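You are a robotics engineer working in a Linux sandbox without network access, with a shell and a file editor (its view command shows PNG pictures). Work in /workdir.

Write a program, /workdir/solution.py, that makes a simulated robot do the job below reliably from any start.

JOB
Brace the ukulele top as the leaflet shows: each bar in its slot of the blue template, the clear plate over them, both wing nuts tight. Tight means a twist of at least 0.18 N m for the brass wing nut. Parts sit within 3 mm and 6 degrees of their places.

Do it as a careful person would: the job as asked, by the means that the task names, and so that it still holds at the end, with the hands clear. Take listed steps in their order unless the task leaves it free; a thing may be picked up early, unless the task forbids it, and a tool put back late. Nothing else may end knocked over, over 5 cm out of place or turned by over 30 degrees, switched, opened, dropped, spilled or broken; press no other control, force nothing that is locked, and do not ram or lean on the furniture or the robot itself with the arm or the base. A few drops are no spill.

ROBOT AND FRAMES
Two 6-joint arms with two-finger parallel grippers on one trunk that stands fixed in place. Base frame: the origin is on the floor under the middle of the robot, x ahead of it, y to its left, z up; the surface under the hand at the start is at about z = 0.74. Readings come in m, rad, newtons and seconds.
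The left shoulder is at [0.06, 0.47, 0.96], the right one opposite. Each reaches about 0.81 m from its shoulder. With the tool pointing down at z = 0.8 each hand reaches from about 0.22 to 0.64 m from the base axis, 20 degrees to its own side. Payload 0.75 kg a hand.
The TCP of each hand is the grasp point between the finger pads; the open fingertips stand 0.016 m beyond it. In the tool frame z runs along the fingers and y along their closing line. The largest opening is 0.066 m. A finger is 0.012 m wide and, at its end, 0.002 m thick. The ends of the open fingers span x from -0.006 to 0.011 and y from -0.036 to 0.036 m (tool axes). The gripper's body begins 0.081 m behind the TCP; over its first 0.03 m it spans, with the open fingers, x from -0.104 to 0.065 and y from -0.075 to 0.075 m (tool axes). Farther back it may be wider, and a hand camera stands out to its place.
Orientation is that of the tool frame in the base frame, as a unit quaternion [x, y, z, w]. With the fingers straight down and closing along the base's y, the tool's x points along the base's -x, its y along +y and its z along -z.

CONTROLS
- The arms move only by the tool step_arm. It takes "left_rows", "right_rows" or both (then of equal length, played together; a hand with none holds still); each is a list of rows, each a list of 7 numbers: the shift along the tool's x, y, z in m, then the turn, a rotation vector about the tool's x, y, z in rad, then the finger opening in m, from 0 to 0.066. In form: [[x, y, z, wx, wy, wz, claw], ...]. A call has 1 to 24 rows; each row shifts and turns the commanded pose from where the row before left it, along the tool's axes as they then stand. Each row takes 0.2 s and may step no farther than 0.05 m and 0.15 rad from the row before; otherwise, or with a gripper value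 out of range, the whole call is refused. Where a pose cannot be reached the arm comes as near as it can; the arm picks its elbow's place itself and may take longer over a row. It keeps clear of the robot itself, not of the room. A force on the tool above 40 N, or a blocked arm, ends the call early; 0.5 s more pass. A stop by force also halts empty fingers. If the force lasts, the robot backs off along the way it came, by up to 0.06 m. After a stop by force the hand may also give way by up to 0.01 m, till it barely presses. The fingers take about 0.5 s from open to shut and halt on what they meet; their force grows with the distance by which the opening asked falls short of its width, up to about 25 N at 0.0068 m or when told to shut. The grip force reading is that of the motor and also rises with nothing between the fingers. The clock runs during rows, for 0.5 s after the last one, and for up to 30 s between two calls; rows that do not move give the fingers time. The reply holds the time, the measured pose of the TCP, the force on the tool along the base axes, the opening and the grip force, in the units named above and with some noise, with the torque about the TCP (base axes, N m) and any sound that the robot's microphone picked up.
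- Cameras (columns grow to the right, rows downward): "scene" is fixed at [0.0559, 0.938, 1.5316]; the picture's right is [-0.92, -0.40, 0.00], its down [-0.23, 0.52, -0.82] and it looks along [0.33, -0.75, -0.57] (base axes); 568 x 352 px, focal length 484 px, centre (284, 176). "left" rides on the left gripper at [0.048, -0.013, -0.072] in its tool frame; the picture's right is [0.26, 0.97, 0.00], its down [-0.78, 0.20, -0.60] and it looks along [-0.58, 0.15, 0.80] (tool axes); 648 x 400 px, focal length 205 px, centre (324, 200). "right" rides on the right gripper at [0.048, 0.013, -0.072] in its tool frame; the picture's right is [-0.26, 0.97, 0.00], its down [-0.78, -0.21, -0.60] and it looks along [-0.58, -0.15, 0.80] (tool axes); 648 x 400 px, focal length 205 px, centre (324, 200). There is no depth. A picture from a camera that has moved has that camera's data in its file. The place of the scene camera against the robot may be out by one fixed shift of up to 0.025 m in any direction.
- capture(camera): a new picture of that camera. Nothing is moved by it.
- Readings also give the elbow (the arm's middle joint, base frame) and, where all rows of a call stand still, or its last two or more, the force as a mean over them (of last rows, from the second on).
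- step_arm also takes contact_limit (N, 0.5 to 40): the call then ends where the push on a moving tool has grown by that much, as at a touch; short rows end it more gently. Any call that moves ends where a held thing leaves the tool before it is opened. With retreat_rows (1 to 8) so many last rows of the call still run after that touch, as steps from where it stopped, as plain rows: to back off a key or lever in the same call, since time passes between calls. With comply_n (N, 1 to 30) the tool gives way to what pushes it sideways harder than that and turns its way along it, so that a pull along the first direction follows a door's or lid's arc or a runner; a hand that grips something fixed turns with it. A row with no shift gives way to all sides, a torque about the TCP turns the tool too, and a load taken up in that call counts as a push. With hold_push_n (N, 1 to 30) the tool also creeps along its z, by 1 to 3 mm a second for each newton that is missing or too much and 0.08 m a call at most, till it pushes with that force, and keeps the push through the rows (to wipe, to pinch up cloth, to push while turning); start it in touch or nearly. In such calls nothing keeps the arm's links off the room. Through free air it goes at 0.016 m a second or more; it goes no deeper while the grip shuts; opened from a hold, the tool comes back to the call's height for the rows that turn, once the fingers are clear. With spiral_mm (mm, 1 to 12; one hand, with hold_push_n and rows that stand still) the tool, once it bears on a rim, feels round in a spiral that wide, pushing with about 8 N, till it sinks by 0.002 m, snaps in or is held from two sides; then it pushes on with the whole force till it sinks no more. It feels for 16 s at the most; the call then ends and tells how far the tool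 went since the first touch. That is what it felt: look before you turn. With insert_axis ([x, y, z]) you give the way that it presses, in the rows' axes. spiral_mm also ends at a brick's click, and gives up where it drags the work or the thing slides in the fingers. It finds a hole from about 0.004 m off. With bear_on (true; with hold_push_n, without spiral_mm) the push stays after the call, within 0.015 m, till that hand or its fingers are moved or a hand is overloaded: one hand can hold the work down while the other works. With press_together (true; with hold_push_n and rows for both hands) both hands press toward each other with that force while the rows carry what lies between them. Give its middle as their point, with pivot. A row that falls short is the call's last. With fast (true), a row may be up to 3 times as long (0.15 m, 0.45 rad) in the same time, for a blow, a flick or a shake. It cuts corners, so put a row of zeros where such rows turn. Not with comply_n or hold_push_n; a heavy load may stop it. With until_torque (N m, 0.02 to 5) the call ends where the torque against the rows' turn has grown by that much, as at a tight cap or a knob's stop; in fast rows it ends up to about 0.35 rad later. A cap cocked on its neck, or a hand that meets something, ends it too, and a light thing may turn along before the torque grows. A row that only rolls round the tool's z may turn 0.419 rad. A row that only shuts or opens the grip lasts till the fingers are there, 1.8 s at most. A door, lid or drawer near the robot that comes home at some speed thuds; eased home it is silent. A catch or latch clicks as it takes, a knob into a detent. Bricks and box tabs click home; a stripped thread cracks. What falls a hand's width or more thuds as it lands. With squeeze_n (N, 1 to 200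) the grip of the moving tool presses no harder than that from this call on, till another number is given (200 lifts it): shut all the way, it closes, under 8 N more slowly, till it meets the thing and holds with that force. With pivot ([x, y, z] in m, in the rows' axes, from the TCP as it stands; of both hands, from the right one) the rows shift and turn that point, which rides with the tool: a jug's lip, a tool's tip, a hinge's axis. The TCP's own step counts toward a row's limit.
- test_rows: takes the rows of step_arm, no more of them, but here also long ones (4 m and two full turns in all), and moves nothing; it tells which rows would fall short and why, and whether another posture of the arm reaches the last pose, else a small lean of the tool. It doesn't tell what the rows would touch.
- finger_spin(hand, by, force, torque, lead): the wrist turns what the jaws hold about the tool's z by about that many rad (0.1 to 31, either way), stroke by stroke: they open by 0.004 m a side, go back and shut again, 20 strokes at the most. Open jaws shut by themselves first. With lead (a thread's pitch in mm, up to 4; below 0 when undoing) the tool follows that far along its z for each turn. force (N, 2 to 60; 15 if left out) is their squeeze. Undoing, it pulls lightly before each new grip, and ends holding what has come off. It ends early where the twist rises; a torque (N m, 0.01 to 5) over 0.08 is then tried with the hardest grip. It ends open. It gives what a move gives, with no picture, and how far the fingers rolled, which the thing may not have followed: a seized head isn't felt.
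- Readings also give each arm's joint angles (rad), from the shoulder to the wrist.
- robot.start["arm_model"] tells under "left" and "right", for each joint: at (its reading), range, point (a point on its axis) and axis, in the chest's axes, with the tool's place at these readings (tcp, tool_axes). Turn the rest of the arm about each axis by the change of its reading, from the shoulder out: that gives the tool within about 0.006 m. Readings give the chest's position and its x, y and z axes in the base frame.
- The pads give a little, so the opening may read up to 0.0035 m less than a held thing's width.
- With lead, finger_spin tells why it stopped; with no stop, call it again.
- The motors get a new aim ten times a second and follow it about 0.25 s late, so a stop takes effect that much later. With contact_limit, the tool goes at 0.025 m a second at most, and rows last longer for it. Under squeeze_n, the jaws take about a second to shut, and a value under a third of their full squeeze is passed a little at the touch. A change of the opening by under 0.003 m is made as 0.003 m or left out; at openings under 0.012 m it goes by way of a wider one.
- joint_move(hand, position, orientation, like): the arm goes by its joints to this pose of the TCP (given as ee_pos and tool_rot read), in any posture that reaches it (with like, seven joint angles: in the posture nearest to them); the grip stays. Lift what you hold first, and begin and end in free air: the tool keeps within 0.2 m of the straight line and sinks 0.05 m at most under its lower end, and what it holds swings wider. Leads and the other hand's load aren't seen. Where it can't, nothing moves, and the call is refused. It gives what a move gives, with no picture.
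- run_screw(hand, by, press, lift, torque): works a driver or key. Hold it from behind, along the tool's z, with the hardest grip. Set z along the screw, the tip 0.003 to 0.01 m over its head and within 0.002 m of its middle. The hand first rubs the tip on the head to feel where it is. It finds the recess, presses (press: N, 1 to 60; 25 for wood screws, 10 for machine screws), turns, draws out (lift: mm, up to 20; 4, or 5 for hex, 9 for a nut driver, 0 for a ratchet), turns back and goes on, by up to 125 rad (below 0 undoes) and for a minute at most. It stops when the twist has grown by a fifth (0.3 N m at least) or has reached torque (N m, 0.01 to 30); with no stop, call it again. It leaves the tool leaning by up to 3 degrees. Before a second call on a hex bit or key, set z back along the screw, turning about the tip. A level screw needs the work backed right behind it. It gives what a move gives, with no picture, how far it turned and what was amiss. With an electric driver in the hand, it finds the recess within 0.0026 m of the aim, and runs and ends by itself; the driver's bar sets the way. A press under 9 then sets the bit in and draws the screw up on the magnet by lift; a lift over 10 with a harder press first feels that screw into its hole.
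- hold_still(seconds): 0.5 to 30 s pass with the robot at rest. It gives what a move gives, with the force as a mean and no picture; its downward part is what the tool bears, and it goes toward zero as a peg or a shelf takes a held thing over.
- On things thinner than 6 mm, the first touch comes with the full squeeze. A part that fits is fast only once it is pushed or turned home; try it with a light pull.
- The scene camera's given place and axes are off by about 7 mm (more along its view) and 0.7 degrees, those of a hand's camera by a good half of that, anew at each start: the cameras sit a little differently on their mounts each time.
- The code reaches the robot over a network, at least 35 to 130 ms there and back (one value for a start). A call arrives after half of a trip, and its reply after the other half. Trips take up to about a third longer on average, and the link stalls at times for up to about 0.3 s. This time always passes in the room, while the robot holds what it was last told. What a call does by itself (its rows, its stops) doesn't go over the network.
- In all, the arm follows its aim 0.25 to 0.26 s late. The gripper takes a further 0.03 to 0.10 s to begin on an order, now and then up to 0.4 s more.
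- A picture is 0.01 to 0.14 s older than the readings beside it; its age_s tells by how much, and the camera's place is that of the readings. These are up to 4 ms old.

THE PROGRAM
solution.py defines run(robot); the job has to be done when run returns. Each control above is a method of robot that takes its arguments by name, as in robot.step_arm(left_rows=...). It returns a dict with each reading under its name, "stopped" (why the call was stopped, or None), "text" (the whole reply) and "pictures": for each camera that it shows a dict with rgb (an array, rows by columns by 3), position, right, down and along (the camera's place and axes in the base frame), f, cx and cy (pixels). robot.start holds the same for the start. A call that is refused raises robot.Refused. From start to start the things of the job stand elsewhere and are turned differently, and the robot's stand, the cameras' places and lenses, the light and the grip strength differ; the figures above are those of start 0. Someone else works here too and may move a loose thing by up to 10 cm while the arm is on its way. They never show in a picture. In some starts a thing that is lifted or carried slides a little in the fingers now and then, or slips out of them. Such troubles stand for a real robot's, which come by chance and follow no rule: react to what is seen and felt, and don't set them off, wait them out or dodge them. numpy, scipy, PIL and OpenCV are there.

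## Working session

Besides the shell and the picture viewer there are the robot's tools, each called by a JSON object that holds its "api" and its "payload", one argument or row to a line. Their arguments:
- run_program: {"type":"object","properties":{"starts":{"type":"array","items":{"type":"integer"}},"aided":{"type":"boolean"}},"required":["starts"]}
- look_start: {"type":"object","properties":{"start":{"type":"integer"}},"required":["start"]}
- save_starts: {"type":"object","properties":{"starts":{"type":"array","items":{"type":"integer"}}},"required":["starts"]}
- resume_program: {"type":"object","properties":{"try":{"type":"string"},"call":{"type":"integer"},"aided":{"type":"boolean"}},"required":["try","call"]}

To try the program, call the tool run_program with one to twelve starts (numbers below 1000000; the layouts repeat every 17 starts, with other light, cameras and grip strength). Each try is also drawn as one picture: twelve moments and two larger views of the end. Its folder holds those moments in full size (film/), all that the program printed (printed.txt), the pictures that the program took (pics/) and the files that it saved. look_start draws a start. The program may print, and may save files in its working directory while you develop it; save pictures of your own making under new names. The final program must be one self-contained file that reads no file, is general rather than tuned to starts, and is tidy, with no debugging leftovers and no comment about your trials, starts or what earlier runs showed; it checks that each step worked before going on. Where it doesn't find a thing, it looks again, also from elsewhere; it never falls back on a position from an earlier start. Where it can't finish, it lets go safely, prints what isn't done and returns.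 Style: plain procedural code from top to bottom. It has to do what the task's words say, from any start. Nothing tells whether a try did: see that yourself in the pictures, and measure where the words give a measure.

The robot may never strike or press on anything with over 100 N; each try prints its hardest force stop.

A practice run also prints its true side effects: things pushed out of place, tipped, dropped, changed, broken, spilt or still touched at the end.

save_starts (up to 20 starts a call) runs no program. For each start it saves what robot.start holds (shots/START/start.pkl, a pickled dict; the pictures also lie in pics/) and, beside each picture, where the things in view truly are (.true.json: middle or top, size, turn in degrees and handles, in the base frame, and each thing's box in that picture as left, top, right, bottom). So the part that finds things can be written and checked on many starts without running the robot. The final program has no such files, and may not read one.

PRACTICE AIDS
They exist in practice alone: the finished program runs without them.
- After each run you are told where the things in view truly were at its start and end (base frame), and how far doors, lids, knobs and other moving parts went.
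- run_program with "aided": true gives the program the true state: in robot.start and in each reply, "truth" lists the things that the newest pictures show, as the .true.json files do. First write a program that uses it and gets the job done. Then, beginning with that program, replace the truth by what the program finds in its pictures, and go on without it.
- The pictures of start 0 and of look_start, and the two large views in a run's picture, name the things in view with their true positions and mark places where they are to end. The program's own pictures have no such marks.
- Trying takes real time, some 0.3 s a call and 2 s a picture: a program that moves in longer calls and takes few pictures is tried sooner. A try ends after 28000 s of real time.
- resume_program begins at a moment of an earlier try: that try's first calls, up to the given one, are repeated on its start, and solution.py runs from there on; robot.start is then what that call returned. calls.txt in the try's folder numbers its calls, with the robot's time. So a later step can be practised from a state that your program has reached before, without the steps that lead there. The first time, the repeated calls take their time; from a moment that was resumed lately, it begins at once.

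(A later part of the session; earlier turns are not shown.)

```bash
    along = unit(np.array([pose[1][0, 0], 0, pose[1][2, 0]]) if kind != "wing nut" else np.array([1.0, 0, 0]))
    frame = None, np.c_[along, [0, 1, 0], np.cross(along, [0, 1, 0])]
    found, share, _ = fit_body(own, parts, pose, tint, (8, 6, 4, 3, 2, 2), spread_of(frame, (4, 0.4, 0.8), (1.5, 0.8, 0.7)), slack=0.05 * MM)
    if share < 0.7:
        tipped = [compose((TIP, about_y(angle * DEG)), shifted(pose, -TIP)) for angle in range(-30, 31, 3)]
        shifts = level_grid(np.arange(-14, 15) * MM, np.arange(-4, 7, 2) * MM, 0.0).reshape(-1, 3) @ frame[1][:, [0, 2, 1]].T
        _, start = search_body(own, parts, tipped, tint, shifts)[0]
        slid, better, _ = fit_body(own, parts, start, tint, (4, 3, 2, 2), spread_of(frame, (3, 0.4, 1.5), (1.5, 2, 0.7)), slack=0.05 * MM)
        log("  slid?", better, difference(slid, pose) * 1000)
        if better > share + 0.15:
            found, share = slid, better
    log("grip", kind, share, difference(found, pose) * 1000, show(compose(tool(view["hand"]), found)), true_near(kind, pose_of(thing)[0]))
    if share > 0.4:
        thing["grip"] = invert(found)


def lift(thing):
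    hand = thing["hand"]
    close_in(hand, shifted(aim_of(hand), 0.04 * UP), (4 if thing["kind"] == "plate" else 8) * MM)
    inspect_grip(thing, look(hand))
E
cat > src/40_move.py <<'E'


# ---------------------------------------------------------------- moving parts about

DETOUR = 4.5                                # the price of putting a part down to take it anew


def placing(hand, kind, grip, targets):
    """The price of setting a part that is held so at the best of these poses on the jig, and that pose."""
    tip, upright, best = carry(grip, TIP), -grip[1][2, 2], (np.inf, None)
    if abs(grip[1][1, 1]) < 0.95 or upright < (0.97 if kind == "wing nut" else 0.62):
        return best
    price = (tip[0] / (0.03 if kind == "plate" else 0.02)) ** 2 + 3 * (1 - upright) + max(0.0, tip[2] - 2 * MM) / (1.5 * MM)
    for target in targets:
        pose = compose(compose(JOB["place"], target), grip)
        total = price + strain(hand, pose)
        if total < best[0] and reachable(hand, shifted(pose, 0.025 * UP)):
            if "brace" not in kind or clearance(pose, hand_points(15 * MM), clutter()[:2]) > 0:
                best = total, target
    return best


def free_spots(kind):
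    """Poses in which a part would stand upright and alone on the board or on the jig's base."""
    size = HALF[kind] / MM + [4, 6, 0]
    footprint, solids = fill(block((-size[0], size[0]), (-size[1], size[1]), (0, 0)), 8 * MM), clutter()
    for x in np.arange(-0.083, 0.13, 0.04):
        for y in np.arange(-0.22, 0.27, 0.02):
            for heading in np.arange(0, 360, 45) * DEG:
                pose = compose(JOB["place"], (np.array([x, y, 0]), about_z(heading)))
                floor = ground(carry(pose, footprint))
                if np.ptp(floor) < MM and min(abs(floor[0] - BOARD_TOP), abs(floor[0] - BASE_TOP)) < MM:
                    pose = shifted(pose, (floor[0] + HALF[kind][2]) * UP)
                    if distances(carry(pose, footprint), solids).min() > 12 * MM:
                        yield pose


def choose_spot(thing, targets):
    """Where to stand a held part so that it can be taken anew and set at a target; None if the grip
    does not allow that."""
    kind, hand, grip = thing["kind"], thing["hand"], thing["grip"]
    if -grip[1][2, 2] < 0.5:
        return None
    sequels = [(price + placing(taker, kind, other, targets)[0], taker, other)
               for price, other, _, _ in grips(kind, UP, [0], 1) for taker in HANDS]
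    sequels = sorted([sequel for sequel in sequels if sequel[0] < np.inf], key=lambda sequel: sequel[0])
    cloud, solids, best = hand_points(ARM[hand]["gap"] + 10 * MM), obstacles(), (np.inf, None)
    for spot in free_spots(kind):
        pose = compose(spot, grip)
        total = strain(hand, pose) + ("brace" in kind and spot[0][2] > BASE_TOP)
        if total < best[0]:
            total += min([price + strain(taker, compose(spot, other)) for price, taker, other in sequels] + [20])
            if total < best[0] and reachable(hand, shifted(pose, 0.03 * UP)) and clearance(pose, cloud, solids) > -1.5 * MM:
                best = total, spot
    log("spot", kind, best[0], best[1] and show(best[1]))
    return best[1]


def put_down(thing, spot):
    hand = thing["hand"]
    park(OTHER[hand])
    travel(hand, shifted(compose(spot, thing["grip"]), 0.025 * UP))
    inspect_grip(thing, look(hand))
    pose = compose(spot, thing["grip"])
    settle(hand, shifted(pose, 7 * MM * UP), 0.01 * UP, 1.5 * MM, 3)
    close_in(hand, pose, 2 * MM)
    thing.update(hand=None, pose=spot, regrip=False)
    withdraw(hand, ARM[hand]["gap"] + 10 * MM)


def choose_meeting(thing):
    """Where the hands can meet so that the empty one takes a part from its upper side.
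    Returns the part's pose, the taker's grip and its opening."""
    kind, giver = thing["kind"], thing["hand"]
    holder = hand_solids(thing["grip"], ARM[giver]["gap"]) + hand_solids(thing["grip"], ARM[giver]["gap"] + 10 * MM)
    offers = []
    for price, grip, width, _ in grips(kind, UP, [0]):
        room = clearance(grip, hand_points(width + 18 * MM), holder)
        if abs(grip[1][1, 1]) > 0.95 and room > 0:
            offers.append((price + 0.4 * max(0.0, 7 * MM - room) / MM, grip, width + 18 * MM))
    offers = sorted(offers, key=lambda offer: offer[0])[:40]
    solids, best = obstacles(), (np.inf,)
    middle = carry(invert(JOB["jig"]), np.array([0.3, 0, 0.74]))
    for position in [np.array([x, middle[1], z]) for x in (-0.06, 0.02) for z in (0.15, 0.22)]:
        for swing in np.arange(-90, 91, 30) * DEG:
            for tilt in np.arange(0, 91, 18) * DEG:
                for roll in np.arange(0, 360, 30) * DEG:
                    pose = position, about_z(bearing(giver, position) + swing) @ about_y(-tilt) @ DOWN @ about_z(roll)
                    own = strain(giver, pose) + 5 * position[2]
                    part = compose(pose, invert(thing["grip"]))
                    for price, grip, opening in offers:
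                        if own + price > best[0]:
                            break
                        other = compose(part, grip)
                        total = own + price + strain(OTHER[giver], other)
                        if (total < best[0] and all(reachable(hand, shifted(at, -0.045 * at[1][:, 2])) and clearance(at, hand_points(WIDE), solids) > 0.02
                                                    for hand, at in ((giver, pose), (OTHER[giver], other)))):
                            best = total, part, grip, opening
    if best[0] == np.inf:
        raise Setback(f"the hands cannot meet to turn the {kind} upright")
    log("meeting", best[0], show(best[1]), show(best[2]), show(thing["grip"]))
    return best[1:]


def hand_over(thing):
    """Pass a part that lay on its side or back to the other hand, which takes it from its top."""
    kind, giver = thing["kind"], thing["hand"]
    taker = OTHER[giver]
    pose, grip, opening = choose_meeting(thing)
    travel(giver, compose(pose, thing["grip"]))
    inspect_grip(thing, look(giver))
    back = -compose(pose, grip)[1][:, 2]
    travel(taker, shifted(compose(pose_of(thing), grip), 0.04 * back), opening)
    view, pose = look(taker), pose_of(thing)
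    across = level_shifts(6 * MM, 0.75 * MM) @ tool(taker)[1].T
    _, start = search_body([view], SHAPES[kind], [pose], tint_of(kind), across)[0]
    found, share, _ = fit_body([view], SHAPES[kind], start, tint_of(kind), (4, 3, 2, 2), spread_of(tool(taker), (4, 4, 1.5), (3, 3, 3)), slack=0.1 * MM)
    log("offered", share, show(pose), show(found), true_near(kind, pose[0]))
    mark("offered")
    pose = found if share > 0.45 else pose
    settle(taker, shifted(compose(pose, grip), 0.018 * back), 0.015 * back, 1.5 * MM)
    close_in(taker, compose(pose, grip))
    grip = shut_on(taker, kind, pose)
    if grip is None:
        withdraw(taker, opening, back)
        park(taker)
        raise Setback(f"the other hand missed the {kind}")
    thing.update(hand=taker, grip=grip, regrip=True)
    withdraw(giver, ARM[giver]["gap"] + 12 * MM, -tool(giver)[1][:, 2])
    park(giver)
    inspect_grip(thing, look(taker))


def draw_nearer(plate):
    """Slide the plate by an end of its handle to where a hand can take it by the middle."""
    def shift(hand):
        return np.array([-0.022, 0.065 * SIDE[hand], 0.001])

    def sequel(hand, grip):
        return strain(hand, shifted(compose(plate["pose"], grip), shift(hand))) + 8 * abs(plate["pose"][0][1] + shift(hand)[1])

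    _, hand, *hold = choose_grip(plate, sequel)
    grasp(plate, hand, *hold)
    glide(hand, shifted(aim_of(hand), shift(hand)), 5 * MM)
    plate.update(hand=None, pose=shifted(plate["pose"], shift(hand) * [1, 1, 0]))
    withdraw(hand, plate["opening"])


def bring(kind, targets):
    """Get a part of this kind into a hand, so held that it can be set at one of these poses on the
    jig. Returns the part and that pose."""
    thing = next_part(kind)
    for detours in range(4):
        limit = DETOUR * (1 + detours + 2 * (kind == "plate"))

        def sequel(hand, grip):
            return min(placing(hand, kind, grip, targets)[0], np.inf if kind == "plate" else limit)

        if not thing["hand"]:
            study(choose_grip(thing, sequel)[1], thing)
            price, hand, *hold = choose_grip(thing, sequel)
            if kind == "plate" and price > 5.5 and not detours and thing["pose"][0][2] < BASE_TOP:
                draw_nearer(thing)
                continue
            grasp(thing, hand, *hold)
            lift(thing)
        price, target = placing(thing["hand"], kind, thing["grip"], targets)
        log("held", kind, price)
        if price < limit + 1 and not thing.get("regrip"):
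            return thing, target
        spot = choose_spot(thing, targets)
        if spot is None and kind != "plate":
            mark("before hand-over")
            hand_over(thing)
            spot = choose_spot(thing, targets)
        if spot is None:
            raise Setback(f"there is no place to stand the {kind}")
        put_down(thing, spot)
    raise Setback(f"no good hold on the {kind} was found")
E
cat > src/50_job.py <<'E'


# ---------------------------------------------------------------- the bars

SEATED = 36.4 * MM                          # height of a bar's middle in its slot


def slot_poses(number):
    _, x, y, heading, _, _ = SLOTS[number]
    return [(np.array([x * MM, y * MM, SEATED]), about_z((heading + end) * DEG)) for end in (0, 180)]


def take_aim(thing, target, offset):
    """Hold a part near its target and see how it and the jig truly stand. Returns the target in the world."""
    hand = thing["hand"]
    travel(hand, shifted(compose(compose(JOB["place"], target), thing["grip"]), offset))
    view = look(hand)
    inspect_grip(thing, view)
    jig = sight_jig(view)
    log("aim", jig and show(jig), true_near("bracing jig", np.zeros(3)))
    return compose(jig or JOB["place"], target)


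def drop_into_slot(bar, target):
    """Hold a bar just over its slot, loosen the fingers, and shuffle it between them till it drops in."""
    hand, width = bar["hand"], 2 * HALF[bar["kind"]][1]
    slot = take_aim(bar, target, 0.016 * target[1][:, 1] + 0.022 * UP)
    grip, forward_ = bar["grip"], np.sign(bar["grip"][1][0, 0])

    def at(along, across, height):
        return compose(compose(slot, (np.array([forward_ * along, across, height]) * MM, np.eye(3))), grip)

    settle(hand, at(-1.5, 0, 9), 0.008 * UP)
    follow(hand, [joints_for(hand, at(-1.5, 0, height)) for height in (7.5, 6)])
    log("  above", difference(tool(hand), at(0, 0, 0))[:3] @ slot[1] * [forward_, 1, 1] * 1000, show(grip))
    bar.update(hand=None, pose=compose(JOB["place"], target))
    set_fingers(hand, width + 0.7 * MM)
    zigzag = zip(np.linspace(-1.5, 3, 20), 3 * np.sin(np.arange(1, 21) * np.pi / 5))
    follow(hand, [joints_for(hand, at(*step)) for step in [(-1.5, 0, 4), (-1.5, 0, 3)] + [(x, y, 2.5) for x, y in zigzag]])
    withdraw(hand, width + 8 * MM)


def is_seated(views, number):
    """True if the views show a bar's upper half where it stands when the bar is in this slot."""
    kind = SLOTS[number][0]
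    slot, crest = compose(JOB["place"], slot_poses(number)[0]), [np.maximum(SHAPES[kind][0], [-1, -1, TEMPLATE_TOP - SEATED])]
    views = best_views(views, spine(kind, slot), 4)
    if len(views) < 2:
        return False
    shifts = (level_shifts(6 * MM, 1 * MM)[:, None] + np.outer([0, 2 * MM, 4 * MM], UP)).reshape(-1, 3)
    _, start = search_body(views, crest, [slot], tint_of(kind), shifts)[0]
    fits = [fit_body(views, crest, pose, tint_of(kind), (4, 3, 2, 2), spread_of(slot, (3, 3, 3), (3, 4, 3)), slack=0.3 * MM) for pose in (slot, start)]
    pose, share, _ = max(fits, key=lambda fit: fit[1])
    off = abs(spine(kind, compose(invert(slot), pose)) - spine(kind, HERE)).max(0)
    warmth = tone_at(views, spine(kind, shifted(slot, 5 * MM * UP))[3:8]) @ [1, 0, -1, 0]
    log("seated?", number, share, off * 1000, warmth, true_near(kind, slot[0]), show(slot))
    return share > 0.5 and np.all(off < np.array([2.5, 1.8, 2.3]) * MM) and np.nanmin(np.r_[warmth, 1]) > 0.2


def jig_views(hand, pose, distance=0.14, swing=0.0):
    """Views of a spot on the jig from two sides, tied to the jig's own edges."""
    views = look_from_both_sides(hand, compose(JOB["place"], pose), distance, swing)
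    for view in views:
        sight_jig(view)
    return views


def seat_bar(number):
    kind, slot = SLOTS[number][0], slot_poses(number)[0]
    bar, target = bring(kind, slot_poses(number))
    hand = bar["hand"]
    drop_into_slot(bar, target)
    JOB["filled"].append(number)
    try:
        views = jig_views(hand, slot)
        seated = is_seated(views, number) or is_seated(views + jig_views(hand, slot, 0.13, 0.8), number)
    finally:
        JOB["filled"].remove(number)
    if not seated:
        raise Setback(f"the {kind} did not drop into its slot")
    bar.update(done=True, pose=compose(JOB["place"], target), slot=number)
    JOB["filled"].append(number)
    mark("bar seated")


def check_bars():
    """Look at all the bars once more before they are covered, and put right any that has been shifted."""
    views = []
    for y in (0.08, -0.05):
        spot = np.array([0, y, SEATED]), about_z(np.pi / 2 * (y > 0))
        views += jig_views(nearer_hand(spot[0]), spot, 0.17)
    for number in range(len(SLOTS)):
        slot = slot_poses(number)[0]
        if number in JOB["filled"] and not is_seated(views, number) and not is_seated(jig_views(nearer_hand(slot[0]), slot), number):
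            next(bar for bar in JOB["things"] if bar["done"] and bar["slot"] == number).update(done=False)
            JOB["filled"].remove(number)
        if number not in JOB["filled"]:
            seat_bar(number)
    mark("bars checked")


# ---------------------------------------------------------------- the plate and the nuts

PLATE_ON_BARS, NUT_LANDED, NUT_HOME = 59.9 * MM, 65 * MM, 59.5 * MM


def lower_onto_studs(thing, pose, depth):
    """Lower the hand to depth under a pose at which the part is level with the studs' tops.
    False if it comes to bear on them."""
    hand = thing["hand"]
    arm = ARM[hand]
    settle(hand, shifted(pose, 5 * MM * UP), 0.008 * UP, 0.8 * MM)
    free = []
    for height in np.r_[np.arange(3.5, -5, -1.2) * MM, np.arange(-7 * MM, -depth - MM, -2 * MM)]:
        glide(hand, shifted(pose, height * UP), 0.7 * MM)
        miss = tool(hand)[0] - pose[0] - height * UP
        bearing_ = arm["force"][2] / 4 + miss[2] / (3 * MM)
        log("  down", height * 1000, miss * 1000, arm["force"], bearing_)
        if len(free) < 2:
            free.append(bearing_)
        elif bearing_ - np.mean(free) > 1.7:
            return False
    return True


def tips_in_jaws(plate):
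    """True if the plate has turned in the jaws, as it does when one end is held up by a stud."""
    view = look(plate["hand"])
    own, pose = [{**view, "camera": camera_mount(view["hand"])}], invert(plate["grip"])
    pivot = TIP - 7 * MM * UP
    tipped = [compose((pivot, about_y(angle * DEG)), shifted(pose, -pivot)) for angle in np.arange(-7, 7.1, 0.5)]
    _, best = search_body(own, SHAPES["plate"], tipped, tint_of("plate"), np.zeros((1, 3)))[0]
    log("  tipped", difference(best, pose)[4] / DEG, true_near("plate", pose_of(plate)[0]))
    plate["grip"] = invert(best)
    return abs(difference(best, pose)[4]) > 1.4 * DEG


def thread_on(thing, target, depth):
    """Put the plate or a nut over its studs, aiming a little differently after each miss."""
    hand, plate = thing["hand"], thing["kind"] == "plate"
    for miss in range(8 if plate else 4):
        aim = take_aim(thing, target, 0.016 * UP)
        reach = min(miss, 1) * (0.6 + 0.15 * miss) * MM
        angle = 2.4 * (miss + 4 * thing["tries"])
        aim = nudged(aim, np.array([reach * np.cos(angle), reach * np.sin(angle), 0, 0, 0, plate * 2 * reach * np.sin(1.7 * angle)]))
        pose = compose(aim, thing["grip"])
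        mark("aimed")
        if lower_onto_studs(thing, pose, depth) and not (plate and tips_in_jaws(thing)):
            return aim
        glide(hand, shifted(pose, 0.012 * UP), 3 * MM)
    thing["regrip"] = not plate
    raise Setback(f"the {thing['kind']} does not go over the stud")


def lay_plate():
    targets = [((STUD_TOP + 17 * MM) * UP, about_z(angle * DEG)) for angle in (90, -90)]
    plate, target = bring("plate", targets)
    hand, seat = plate["hand"], (PLATE_ON_BARS * UP, target[1])
    aim = thread_on(plate, target, 9 * MM)
    glide(hand, shifted(compose(aim, plate["grip"]), seat[0] - target[0]), 3 * MM)
    plate.update(hand=None, pose=compose(JOB["place"], seat))
    withdraw(hand, 32 * MM)
    views = jig_views(hand, seat, 0.2)
    seat = compose(JOB["place"], seat)
    tilted = [nudged(seat, np.r_[0, 0, abs(angle) * 0.146, angle, 0, 0]) for angle in np.arange(-5, 5.1, 2.5) * DEG]
    pose, share = examine(views, "plate", tilted + [shifted(seat, 0.024 * UP)])
    off = abs(spine("plate", pose) - spine("plate", (seat[0], pose[1] * 0 + seat[1]))).max(0)
    log("plate laid", share, off * 1000, show(pose), true_near("plate", pose[0]))
    if share < 0.5 or off.max() > 3.5 * MM:
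        plate["pose"] = pose
        raise Setback("the plate does not lie flat on the bars")
    plate.update(done=True, pose=seat)
    mark("plate laid")


def start_nut(y):
    """Put a wing nut on the stud at this y."""
    targets = [(np.array([0, y, STUD_TOP + HALF["wing nut"][2]]), about_z(angle * DEG)) for angle in range(0, 360, 45)]
    nut, target = bring("wing nut", targets)
    thread_on(nut, target, 9 * MM)
    nut.update(pose=compose(JOB["place"], (np.array([0, y, NUT_LANDED]), target[1])), hand=None, done=True, stud=y)
    withdraw(nearer_hand(nut["pose"][0]) if False else JOB.pop("hand", None) or [h for h in HANDS if ARM[h]["opening"] == 0][0], 27 * MM)
    return nut


def see_nut(hand, nut):
    """Look at a nut on its stud, and note its height and heading."""
    stud = np.array([0, nut["stud"], nut["pose"][0][2]]), np.eye(3)
    views = jig_views(hand, stud, 0.13, np.pi / 4)
    stud = compose(JOB["place"], stud)
    poses = [(np.r_[stud[0][:2], z * MM], about_z(angle * DEG)) for angle in range(0, 180, 12) for z in (61, 67, 73)]
    pose, share = examine(views, "wing nut", poses, 1.5 * MM)
    log("nut seen", share, show(pose), true_near("wing nut", pose[0]))
    if share < 0.4 or norm(pose[0][:2] - stud[0][:2]) > 3 * MM:
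        forget(nut)
        raise Setback("the wing nut is not on its stud")
    nut["pose"] = np.r_[stud[0][:2], pose[0][2]], about_z(heading_of(pose))


def roll(hand, angle, pace, **options):
    """Turn the wrist alone, clockwise for a positive angle."""
    count = int(abs(angle) / pace) + 1
    return follow(hand, [ARM[hand]["goal"] + np.eye(6)[5] * angle * (i + 1) / count for i in range(count)], **options)


def screw_down(hand, nut):
    """Turn a nut by half turns till it bears on the plate, and then on till it is tight."""
    arm, pose = ARM[hand], nut["pose"]
    holds = [compose(pose, grip) for price, grip, _, _ in grips("wing nut", UP) if price < 1e-6]
    hold = min(holds, key=lambda hold: abs(joints_for(hand, hold)[5] + 0.6))
    travel(hand, shifted(hold, 0.035 * UP), 27 * MM)
    found, share = refine("wing nut", pose, look(hand), 0.5 * MM)
    if share > 0.45:
        hold = shifted(hold, (found[0] - pose[0]) * [1, 1, 0])
    settle(hand, shifted(hold, 0.018 * UP))
    close_in(hand, hold)
    for stroke in range(30):
        set_fingers(hand, 0, rest=0)
        if not 11 * MM < arm["gap"] < 17 * MM:
            withdraw(hand, 44 * MM)
            raise Setback("the fingers missed the wing nut's hub")
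        sweep = 1.3 - arm["goal"][5]
        free = roll(hand, sweep, 0.2, until_torque=0.15)
        log("  stroke", stroke, free, arm["gap"] * 1000, (tool(hand)[0] - hold[0]) * 1000, arm["torque"])
        if not free:
            break
        set_fingers(hand, 44 * MM, rest=0)
        roll(hand, -np.pi, 0.4)
        lowest = hold[0][2] - pose[0][2] + NUT_HOME
        hold = np.r_[hold[0][:2], max(hold[0][2] - MM * sweep / (2 * np.pi), lowest)], about_z(np.pi - sweep) @ hold[1]
        pose = shifted(pose, -MM * sweep / (2 * np.pi) * UP)
        if norm(hold[0] - tool(hand)[0]) > 1.5 * MM:
            settle(hand, hold, 0.008 * UP, tries=2)
    mark("nut bears")
    twist = 0.0
    while not free and twist < 0.45 and arm["goal"][5] < JOINT_HIGH[5] - 0.1:
        roll(hand, 0.08 if twist < 0.25 else 0.02, 0.021)
        twist = arm["torque"][2]
        log("  twist", twist, arm["q"][5], arm["gap"] * 1000)
    withdraw(hand, 44 * MM)
    if twist < 0.45:
        raise Setback("the wing nut is not tight yet")


def fasten_nut(y):
    hand = "left" if y > 0 else "right"
    nut = next((thing for thing in JOB["things"] if thing.get("stud") == y), None) or start_nut(y)
    see_nut(hand, nut)
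    mark("nut started")
    screw_down(hand, nut)
    see_nut(hand, nut)
    if nut["pose"][0][2] > NUT_HOME + 3 * MM:
        raise Setback("the wing nut has not come down on the plate")
    mark("nut tight")


# ---------------------------------------------------------------- the job

def recover():
    """After a setback: note what has slipped from the fingers, and get the hands clear of the work."""
    for hand in HANDS:
        load = load_of(hand)
        if load:
            set_fingers(hand, 0)
        if load and ARM[hand]["gap"] < 3 * MM:
            forget(load)
            load = None
        if tool(hand)[0][2] < 0.1:
            withdraw(hand, 0 if load else ARM[hand]["gap"] + 8 * MM * (ARM[hand]["opening"] < ARM[hand]["gap"]))


def let_go():
    """Put down whatever is held, and take both hands away."""
    for hand in HANDS:
        load = load_of(hand)
        if load:
            put_down(load, choose_spot(load, []) or load["pose"])
    for hand in HANDS:
        park(hand)


def persist(name, step, *arguments, tries=10):
    """Try a step till it works. False if it never does."""
    for attempt in range(tries):
        try:
            if attempt:
                recover()
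            step(*arguments)
            return True
        except (Setback, JOB["robot"].Refused) as trouble:
            print(f"{name}: {trouble}")
            log("SETBACK", name, trouble)
    return False


def run(robot):
    begin(robot)
    steps = [("finding the jig and the parts", get_ready)]
    steps += [(f"{slot[0]} in slot {number + 1}", seat_bar, number) for number, slot in enumerate(SLOTS)]
    steps += [("check of the bars", check_bars), ("clear plate", lay_plate)]
    steps += [("right wing nut", fasten_nut, -STUD_Y), ("left wing nut", fasten_nut, STUD_Y)]
    while steps and persist(*steps[0]):
        steps.pop(0)
    clear = persist("taking the hands away", let_go, tries=3)
    undone = [step[0] for step in steps] + ["taking the hands away"] * (not clear)
    print("Not done: " + "; ".join(undone) if undone else "Done: the top is braced and both wing nuts are tight.")
E
python3 - <<'E'
exec(open('/workdir/dev/sub.py').read())
sub('/workdir/src/50_job.py',('''    thread_on(nut, target, 9 * MM)
''','''    hand = nut["hand"]
    thread_on(nut, target, 9 * MM)
'''),('''withdraw(nearer_hand(nut["pose"][0]) if False else JOB.pop("hand", None) or [h for h in HANDS if ARM[h]["opening"] == 0][0], 27 * MM)''','withdraw(hand, 27 * MM)'),
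('''spine("plate", (seat[0], pose[1] * 0 + seat[1]))''','spine("plate", seat)'))
E
grep -h "tight" runs/016_start8/log.txt | tail -32 | cut -c1-220 | awk 'NR%3==0'
```

```text
[171 345s] NUT tight (-0.5,-144.6,57.6 y-105.7 p-0.4 r-2.1) False False 13.8 -0.599 0.072 [-0.4 -1.5 -8.1] [ 0.29 -0.11  0.49]
[175 348s] NUT tight (-3.1,-142.8,57.8 y-108.6 p-0.3 r-2.1) False False 14.3 -0.539 0.132 [ 0.  -1.4 -6.4] [ 0.38 -0.07  1.13]
[178 351s] NUT tight (-6.5,-140.8,57.5 y-111.6 p-0.1 r-2.1) False False 14.6 -0.475 0.187 [-2.2  0.1 -6.2] [-0.01 -0.17  1.63]
```

```bash
cd /workdir && cat build.sh && wc -l src/*.py dev/hook.py dev/all.py && cat src/00_head.py src/10_arm.py src/12_parts.py
```

```text
#!/bin/sh
# usage: [FROM=run:call] build.sh main.py  (dev build with hooks)
cd /workdir && cat src/[0-8]*.py "$@" dev/hook.py > solution.py
python3 - >> solution.py <<'P'
import os,pickle,base64,zlib
f=os.environ.get('FROM'); s=''
if f:
    r,n=f.split(':'); s=base64.b64encode(zlib.compress(pickle.load(open(f'/workdir/runs/{r}/rec.pkl','rb'))['marks'][int(n)])).decode()
print(f'STATE = "{s}"')
P
python3 -m py_compile solution.py && wc -l solution.py
   91 src/00_head.py
  195 src/10_arm.py
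   71 src/12_parts.py
  141 src/15_room.py
  254 src/20_sight.py
  141 src/25_shape.py
  188 src/27_find.py
  200 src/28_survey.py
  184 src/30_grasp.py
  179 src/40_move.py
  307 src/50_job.py
   63 dev/hook.py
   17 dev/all.py
 2031 total
"""Brace the ukulele top: seven bars into their slots, the clear plate, two wing nuts.

Lengths are in metres. "World" is the jig's own frame: origin on the table under the
jig's middle, y along the instrument toward its lower bout, z up.
"""
import cv2
import numpy as np
from scipy import ndimage
from scipy.interpolate import CubicSpline
from scipy.optimize import least_squares
from scipy.spatial.transform import Rotation

MM = 0.001
DEG = np.pi / 180
UP = np.array([0.0, 0.0, 1.0])
DOWN = np.diag([-1.0, 1.0, -1.0])          # tool axes with the fingers straight down
HANDS = ("left", "right")
SIDE = {"left": 1, "right": -1}
OTHER = {"left": "right", "right": "left"}
WIDE = 0.066                               # largest finger opening

JOB = {}                                   # the robot and what is known of the work
ARM = {}                                   # state and calibration of each arm


class Setback(Exception):
    """A step did not work, and may be tried again."""


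def turn(vector):
    return cv2.Rodrigues(np.asarray(vector, float))[0]


def turn_of(matrix):
    return Rotation.from_matrix(matrix).as_rotvec()


def about_x(angle):
    c, s = np.cos(angle), np.sin(angle)
    return np.array([[1, 0, 0], [0, c, -s], [0, s, c]])


def about_y(angle):
    c, s = np.cos(angle), np.sin(angle)
    return np.array([[c, 0, s], [0, 1, 0], [-s, 0, c]])


def about_z(angle):
    c, s = np.cos(angle), np.sin(angle)
    return np.array([[c, -s, 0], [s, c, 0], [0, 0, 1]])


def norm(vectors):
    return np.linalg.norm(vectors, axis=-1)


def unit(vectors):
    return vectors / (norm(vectors)[..., None] + 1e-12)


def compose(a, b):
    """Pose b, given in frame a, expressed in a's parent. A pose is (position, axes)."""
    return a[0] + a[1] @ b[0], a[1] @ b[1]


def invert(pose):
    return -pose[1].T @ pose[0], pose[1].T


def carry(pose, points):
    return pose[0] + points @ pose[1].T


def shifted(pose, shift):
    return pose[0] + shift, pose[1]


def nudged(pose, step):
    """A pose shifted by step[:3] and turned about its own origin by step[3:]."""
    return pose[0] + step[:3], turn(step[3:]) @ pose[1]


def heading_of(pose):
    return np.arctan2(pose[1][1, 0], pose[1][0, 0])


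def difference(a, b):
    """The step that nudges pose b onto pose a."""
    return np.r_[a[0] - b[0], turn_of(a[1] @ b[1].T)]


# ---------------------------------------------------------------- the arms

UPPER_ARM, FOREARM, WRIST_TO_TCP = 0.3059, 0.3000, 0.1997
ELBOW_CRANK = 0.1974
WRIST_AXES = np.array([[0.0, 0, 1], [0, 1, 0], [-1, 0, 0]])
# Joints: waist, upper arm's rise, elbow's bend, forearm roll, wrist pitch, wrist roll.
JOINT_LOW = np.array([-2.9, 0.19, 0.25, -2.0, 0.22, -2.95])
JOINT_HIGH = np.array([2.9, 2.2, 2.5, 2.0, 2.12, 2.95])
DEAD_BAND = np.array([1.3, 11.0, 6.5, 2.5, 3.3, 3.0]) * 1e-3     # half widths, from friction
DROOP = np.array([0.0, 19.0, -5.0, 0.0, -1.0, 0.0]) * 1e-3
RUN_UP = 6e-3                               # least travel of a joint in a careful approach
SPARE = 0.03                                # how far past the limits a joint may be aimed

# Calibration: joint offsets, give under gravity, camera mount, pose of the jig.
OFFSET, GIVE, MOUNT, STAND = slice(0, 6), slice(6, 8), slice(8, 14), slice(14, 20)
PRIOR = np.r_[1e-4, [0.8 * DEG] * 2, [2.5 * DEG] * 3, 0.006, 0.006, [4 * MM] * 3, [0.3 * DEG] * 3,
              0.03, 0.03, 0.006, 0.4 * DEG, 0.4 * DEG, 5 * DEG]


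def shoulder(hand):
    return np.array([0.06, 0.47 * SIDE[hand], 0.96])


def forward(hand, q):
    """Tool pose in the base frame for these joint angles."""
    upper = about_z(q[0]) @ about_y(-q[1])
    fore = upper @ about_y(q[2])
    axes = fore @ about_x(q[3]) @ about_y(q[4]) @ about_x(q[5]) @ WRIST_AXES
    return shoulder(hand) + upper[:, 0] * UPPER_ARM + fore[:, 0] * FOREARM + axes[:, 2] * WRIST_TO_TCP, axes


def inverse(hand, pose):
    """Joint angles for a tool pose in the base frame; a straight arm where it is too far."""
    d = pose[0] - WRIST_TO_TCP * pose[1][:, 2] - shoulder(hand)
    waist = np.arctan2(d[1], d[0])
    bend = np.arccos(np.clip((d @ d - UPPER_ARM ** 2 - FOREARM ** 2) / (2 * UPPER_ARM * FOREARM), -1, 1))
    rise = np.arctan2(d[2], np.hypot(d[0], d[1])) + np.arctan2(FOREARM * np.sin(bend), UPPER_ARM + FOREARM * np.cos(bend))
    rest = (about_z(waist) @ about_y(bend - rise)).T @ pose[1]
    pitch = np.arccos(np.clip(rest[0, 2], -1, 1))
    roll = np.arctan2(rest[1, 2], -rest[2, 2])
    rest = (about_x(roll) @ about_y(pitch)).T @ rest
    return np.array([waist, rise, bend, roll, pitch, np.arctan2(rest[2, 1], rest[1, 1])])


def joint_errors(q, fit):
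    """True joint angles less the ones that are read."""
    errors = fit[OFFSET].copy()
    errors[1] += fit[GIVE][0] * (np.cos(q[1]) - 0.8)
    errors[2] += fit[GIVE][1] * (np.cos(q[2] - q[1]) - 0.9)
    return errors


def jig_in_base(fit):
    return nudged(JOB["jig"], fit[STAND])


def tool_at(hand, q, fit=None):
    """True tool pose in the world for these joint readings."""
    fit = ARM[hand]["fit"] if fit is None else fit
    return compose(invert(jig_in_base(fit)), forward(hand, q + joint_errors(q, fit)))


def joints_for(hand, pose):
    """The joint readings at which the tool truly has this pose in the world."""
    fit = ARM[hand]["fit"]
    q = inverse(hand, compose(jig_in_base(fit), pose))
    return q - joint_errors(q, fit)


def tool(hand):
    return tool_at(hand, ARM[hand]["q"])


def within_limits(q):
    return bool(np.all(q > JOINT_LOW) and np.all(q < JOINT_HIGH))


def reachable(hand, pose):
    return within_limits(joints_for(hand, pose))


def position_jacobian(hand, q):
    here = forward(hand, q)[0]
    return np.array([forward(hand, q + step)[0] - here for step in np.eye(6) * 1e-6]).T / 1e-6


def note(reply):
    """Take in a reply's readings; the finely read position sharpens the joint angles."""
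    for hand in HANDS:
        a, mirror = reply[hand + "_joint angles"], -SIDE[hand]
        q = np.array([mirror * a[0], np.pi / 2 - ELBOW_CRANK - a[1], a[3] - ELBOW_CRANK, mirror * a[4], a[5], mirror * a[6]])
        jac = position_jacobian(hand, q)
        q += np.linalg.solve(jac.T @ jac + 0.04 * np.eye(6), jac.T @ (reply[hand + "_ee_pos"] - forward(hand, q)[0]))
        ARM[hand].update(q=q, gap=reply[hand + "_finger_gap"], force=np.array(reply[hand + "_ft_force"]),
                         torque=np.array(reply[hand + "_torque"]))
    return reply


def take_over(hand):
    """Start from where the arm stands, after the robot has set the commanded pose itself."""
    arm = ARM[hand]
    arm.update(command=forward(hand, arm["q"]), goal=arm["q"].copy(), way=np.zeros(6))


def play(hand, aims, opening=None, rest=0, **options):
    """Command a series of joint angles, one row or more for each. False if the torque asked for ended it."""
    arm = ARM[hand]
    arm["opening"] = float(np.clip(arm["opening"] if opening is None else opening, 0, WIDE))
    rows = []
    for aim in list(aims) + list(aims[-1:]) * rest:
        (start, axes), end = arm["command"], forward(hand, np.clip(aim, JOINT_LOW - SPARE, JOINT_HIGH + SPARE))
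        shift, spin = end[0] - start, turn_of(axes.T @ end[1])
        rolls = norm(spin[:2]) + norm(shift) < 1e-7
        count = int(max(norm(shift) / 0.049, norm(spin) / (0.41 if rolls else 0.149))) + 1
        for _ in range(count):
            row = np.r_[axes.T @ shift, spin] / count
            rows.append([*map(float, row * (abs(row) > 1e-8)), arm["opening"]])
            axes = axes @ turn(spin / count)
        arm["command"] = end
    for first in range(0, len(rows), 24):
        reply = note(JOB["robot"].step_arm(**{hand + "_rows": rows[first:first + 24]}, **options))
        if reply["stopped"] or "out of reach" in reply["text"]:
            take_over(hand)
            if "until_torque" in options and "torque" in str(reply["stopped"]):
                return False
            raise Setback(f"the {hand} arm stopped: {reply['stopped'] or 'out of reach'}")
    return True


def follow(hand, path, opening=None, rest=0, **options):
    """Lead the joints along a path, aiming past it by the friction that holds each back."""
    arm = ARM[hand]
    aims = []
    for q in path:
        arm["way"] = np.where(abs(q - arm["goal"]) > 0.3e-3, np.sign(q - arm["goal"]), arm["way"])
        arm["goal"] = q
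        aims.append(q + arm["way"] * DEAD_BAND + arm["trim"])
    return play(hand, aims, opening, rest, **options)


def line(hand, start, end, pace):
    """Joint path along the straight line between two poses, in steps of at most pace."""
    step = difference(end, start)
    count = int(max(norm(step[:3]) / pace, norm(step[3:]) / (4 * pace))) + 1
    return [joints_for(hand, nudged(start, step * (i + 1) / count)) for i in range(count)]


def aim_of(hand):
    return tool_at(hand, ARM[hand]["goal"])


def glide(hand, pose, pace=0.012, opening=None, rest=0):
    return follow(hand, line(hand, aim_of(hand), pose, pace), opening, rest)


def set_fingers(hand, opening, rest=1, **options):
    arm = ARM[hand]
    return play(hand, [inverse(hand, arm["command"])], opening, rest, **options)


def approach(hand, pose, back):
    """Come to a pose from a little way back, so that friction holds each joint on a known side.
    The miss trims the aim of later moves; it is returned."""
    arm = ARM[hand]
    goal = joints_for(hand, pose)
    run_up = joints_for(hand, shifted(pose, back)) - goal
    start = np.where(abs(run_up) > RUN_UP, run_up, np.where(run_up > 1.5e-3, RUN_UP, -RUN_UP))
    run_up *= start * run_up > 0
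    follow(hand, [goal + start] * 2 + [goal + 0.6 * run_up + 0.4 * (start - run_up)]
           + [goal + share * run_up for share in (0.33, 0.17, 0.07, 0)])
    short = goal - arm["q"]
    arm["trim"] = np.clip(arm["trim"] + short * np.minimum(0.4 + 50 * abs(short), 0.8), -0.04, 0.04)
    return difference(pose, tool(hand))


def settle(hand, pose, back=0.015 * UP, tolerance=1 * MM, tries=4):
    """Approach a pose in free air until the miss across the way in is within tolerance."""
    for _ in range(tries):
        miss = approach(hand, pose, back)
        along = miss[:3] @ unit(back)
        if max(norm(miss[:3] - along * unit(back)), abs(along) / 2, 0.06 * norm(miss[3:])) < tolerance:
            return


def close_in(hand, pose, pace=3 * MM):
    """Glide to a pose, and make up some of what friction or a load leaves short."""
    arm = ARM[hand]
    glide(hand, pose, pace)
    aim = inverse(hand, arm["command"])
    for share in (0.7, 0.5):
        if norm(pose[0] - tool(hand)[0]) > 1.5 * MM:
            aim = aim + share * (arm["goal"] - arm["q"])
            play(hand, [aim], rest=1)


# ---------------------------------------------------------------- shapes

def block(xs, ys, zs):
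    """Corners of a box whose extents are given in mm."""
    return np.array([[x, y, z] for z in zs for y in ys for x in xs]) * MM


def frustum(near, far):
    """Corners of the solid between two rectangles, each (xs, ys, z) in mm."""
    return np.vstack([block(xs, ys, [z]) for xs, ys, z in (near, far)])


def prism(profile, width):
    return np.array([[x, y, z] for x, z in profile for y in (-width / 2, width / 2)]) * MM


def cylinder(radius, zs):
    a = np.arange(0, 360, 15) * DEG
    return np.vstack([np.c_[radius * np.cos(a), radius * np.sin(a), z + 0 * a] for z in zs]) * MM


def rounded_block(half, radius):
    """Corners of a box of these half sizes in mm whose edges are rounded."""
    bulge = radius * unit(np.array([[1, 0, 0], [0, 1, 0], [0, 0, 1], [1, 1, 0], [1, 0, 1], [0, 1, 1], [1, 1, 1]]))
    return (block(*[(-1, 1)] * 3)[:, None] * (np.array(half) - radius + bulge)).reshape(-1, 3)


def bar_shape(length, width):
    half = [(length / 2, -6.5), (length / 2, 0.5), (length / 2 - 12, 6.5)]
    return [prism(half + [(-x, z) for x, z in half], width)]


# Each part has its origin in its middle, x along its length and z up.
NUT_WING = np.array([(5.4, -7.8), (11.2, -6.1), (17, 2.5), (15, 8.5), (10, 7.1), (4.7, -0.3)])
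SHAPES = {"long cross bar": bar_shape(108, 9), "short cross bar": bar_shape(84, 9),
          "long brace": bar_shape(88, 7), "short brace": bar_shape(42, 7),
          "wing nut": [cylinder(7.5, (-8.5, 0.5)), prism(NUT_WING, 3.2), prism(NUT_WING * [-1, 1], 3.2)],
          "plate": [rounded_block((85, 10, 9), 2.7)]}              # seen by its wooden handle
PLATE_SHEET = block((-160, 160), (-42, 42), (-17, -9))
HALF = {kind: np.vstack(parts).max(0) for kind, parts in SHAPES.items()}

# A finger, with y counted outward from its pad, and the rest of the gripper, in the tool frame.
TIP = np.array([3.4, 0, 16]) * MM
FINGER_END = frustum(((-1.55, 8.3), (0, 1.6), 16), ((-14.2, 15.6), (3.4, 17.3), -20))
FINGER_ROOT = [frustum(((-14.2, 15.6), (3.4, 17.3), -20), ((-22, 30), (6, 23), -49)),
               frustum(((-22, 30), (6, 23), -49), ((-26, 27), (7, 25), -66))]
FINGER = [frustum(((-1.6, 8.3), (0, 1.8), 16), ((-21, 23), (5.5, 26), -40)),
          frustum(((-21, 23), (5.5, 26), -40), ((-24, 31), (6, 26), -52)),
          frustum(((-24, 31), (6, 26), -52), ((-26, 24), (7, 27), -68))]
GRIPPER = [block((-26, 30), (-64, 64), (-81, -102)), block((-104, -45), (-28, 28), (-91, -135)),
           block((34, 65), (-25, 25), (-72, -95)), block((-32, 32), (-32, 32), (-102, -230))]


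def both_fingers(parts, gap):
    return [(part + [0, gap / 2, 0]) * [1, side, 1] for side in (-1, 1) for part in parts]


def fill(corners, spacing):
    """A grid of points throughout a solid of eight corners."""
    solid = corners.reshape(2, 2, 2, 3)
    for axis in range(3):
        near, far = solid.take([0], axis), solid.take([1], axis)
        count = int(norm(far - near).max() / spacing) + 2
        solid = np.concatenate([near + (far - near) * share for share in np.linspace(0, 1, count)], axis)
    return solid.reshape(-1, 3)


FINGER_POINTS = np.vstack([fill(part, 11 * MM) for part in FINGER])
GRIPPER_POINTS = np.vstack([fill(part, 17 * MM) for part in GRIPPER])
```

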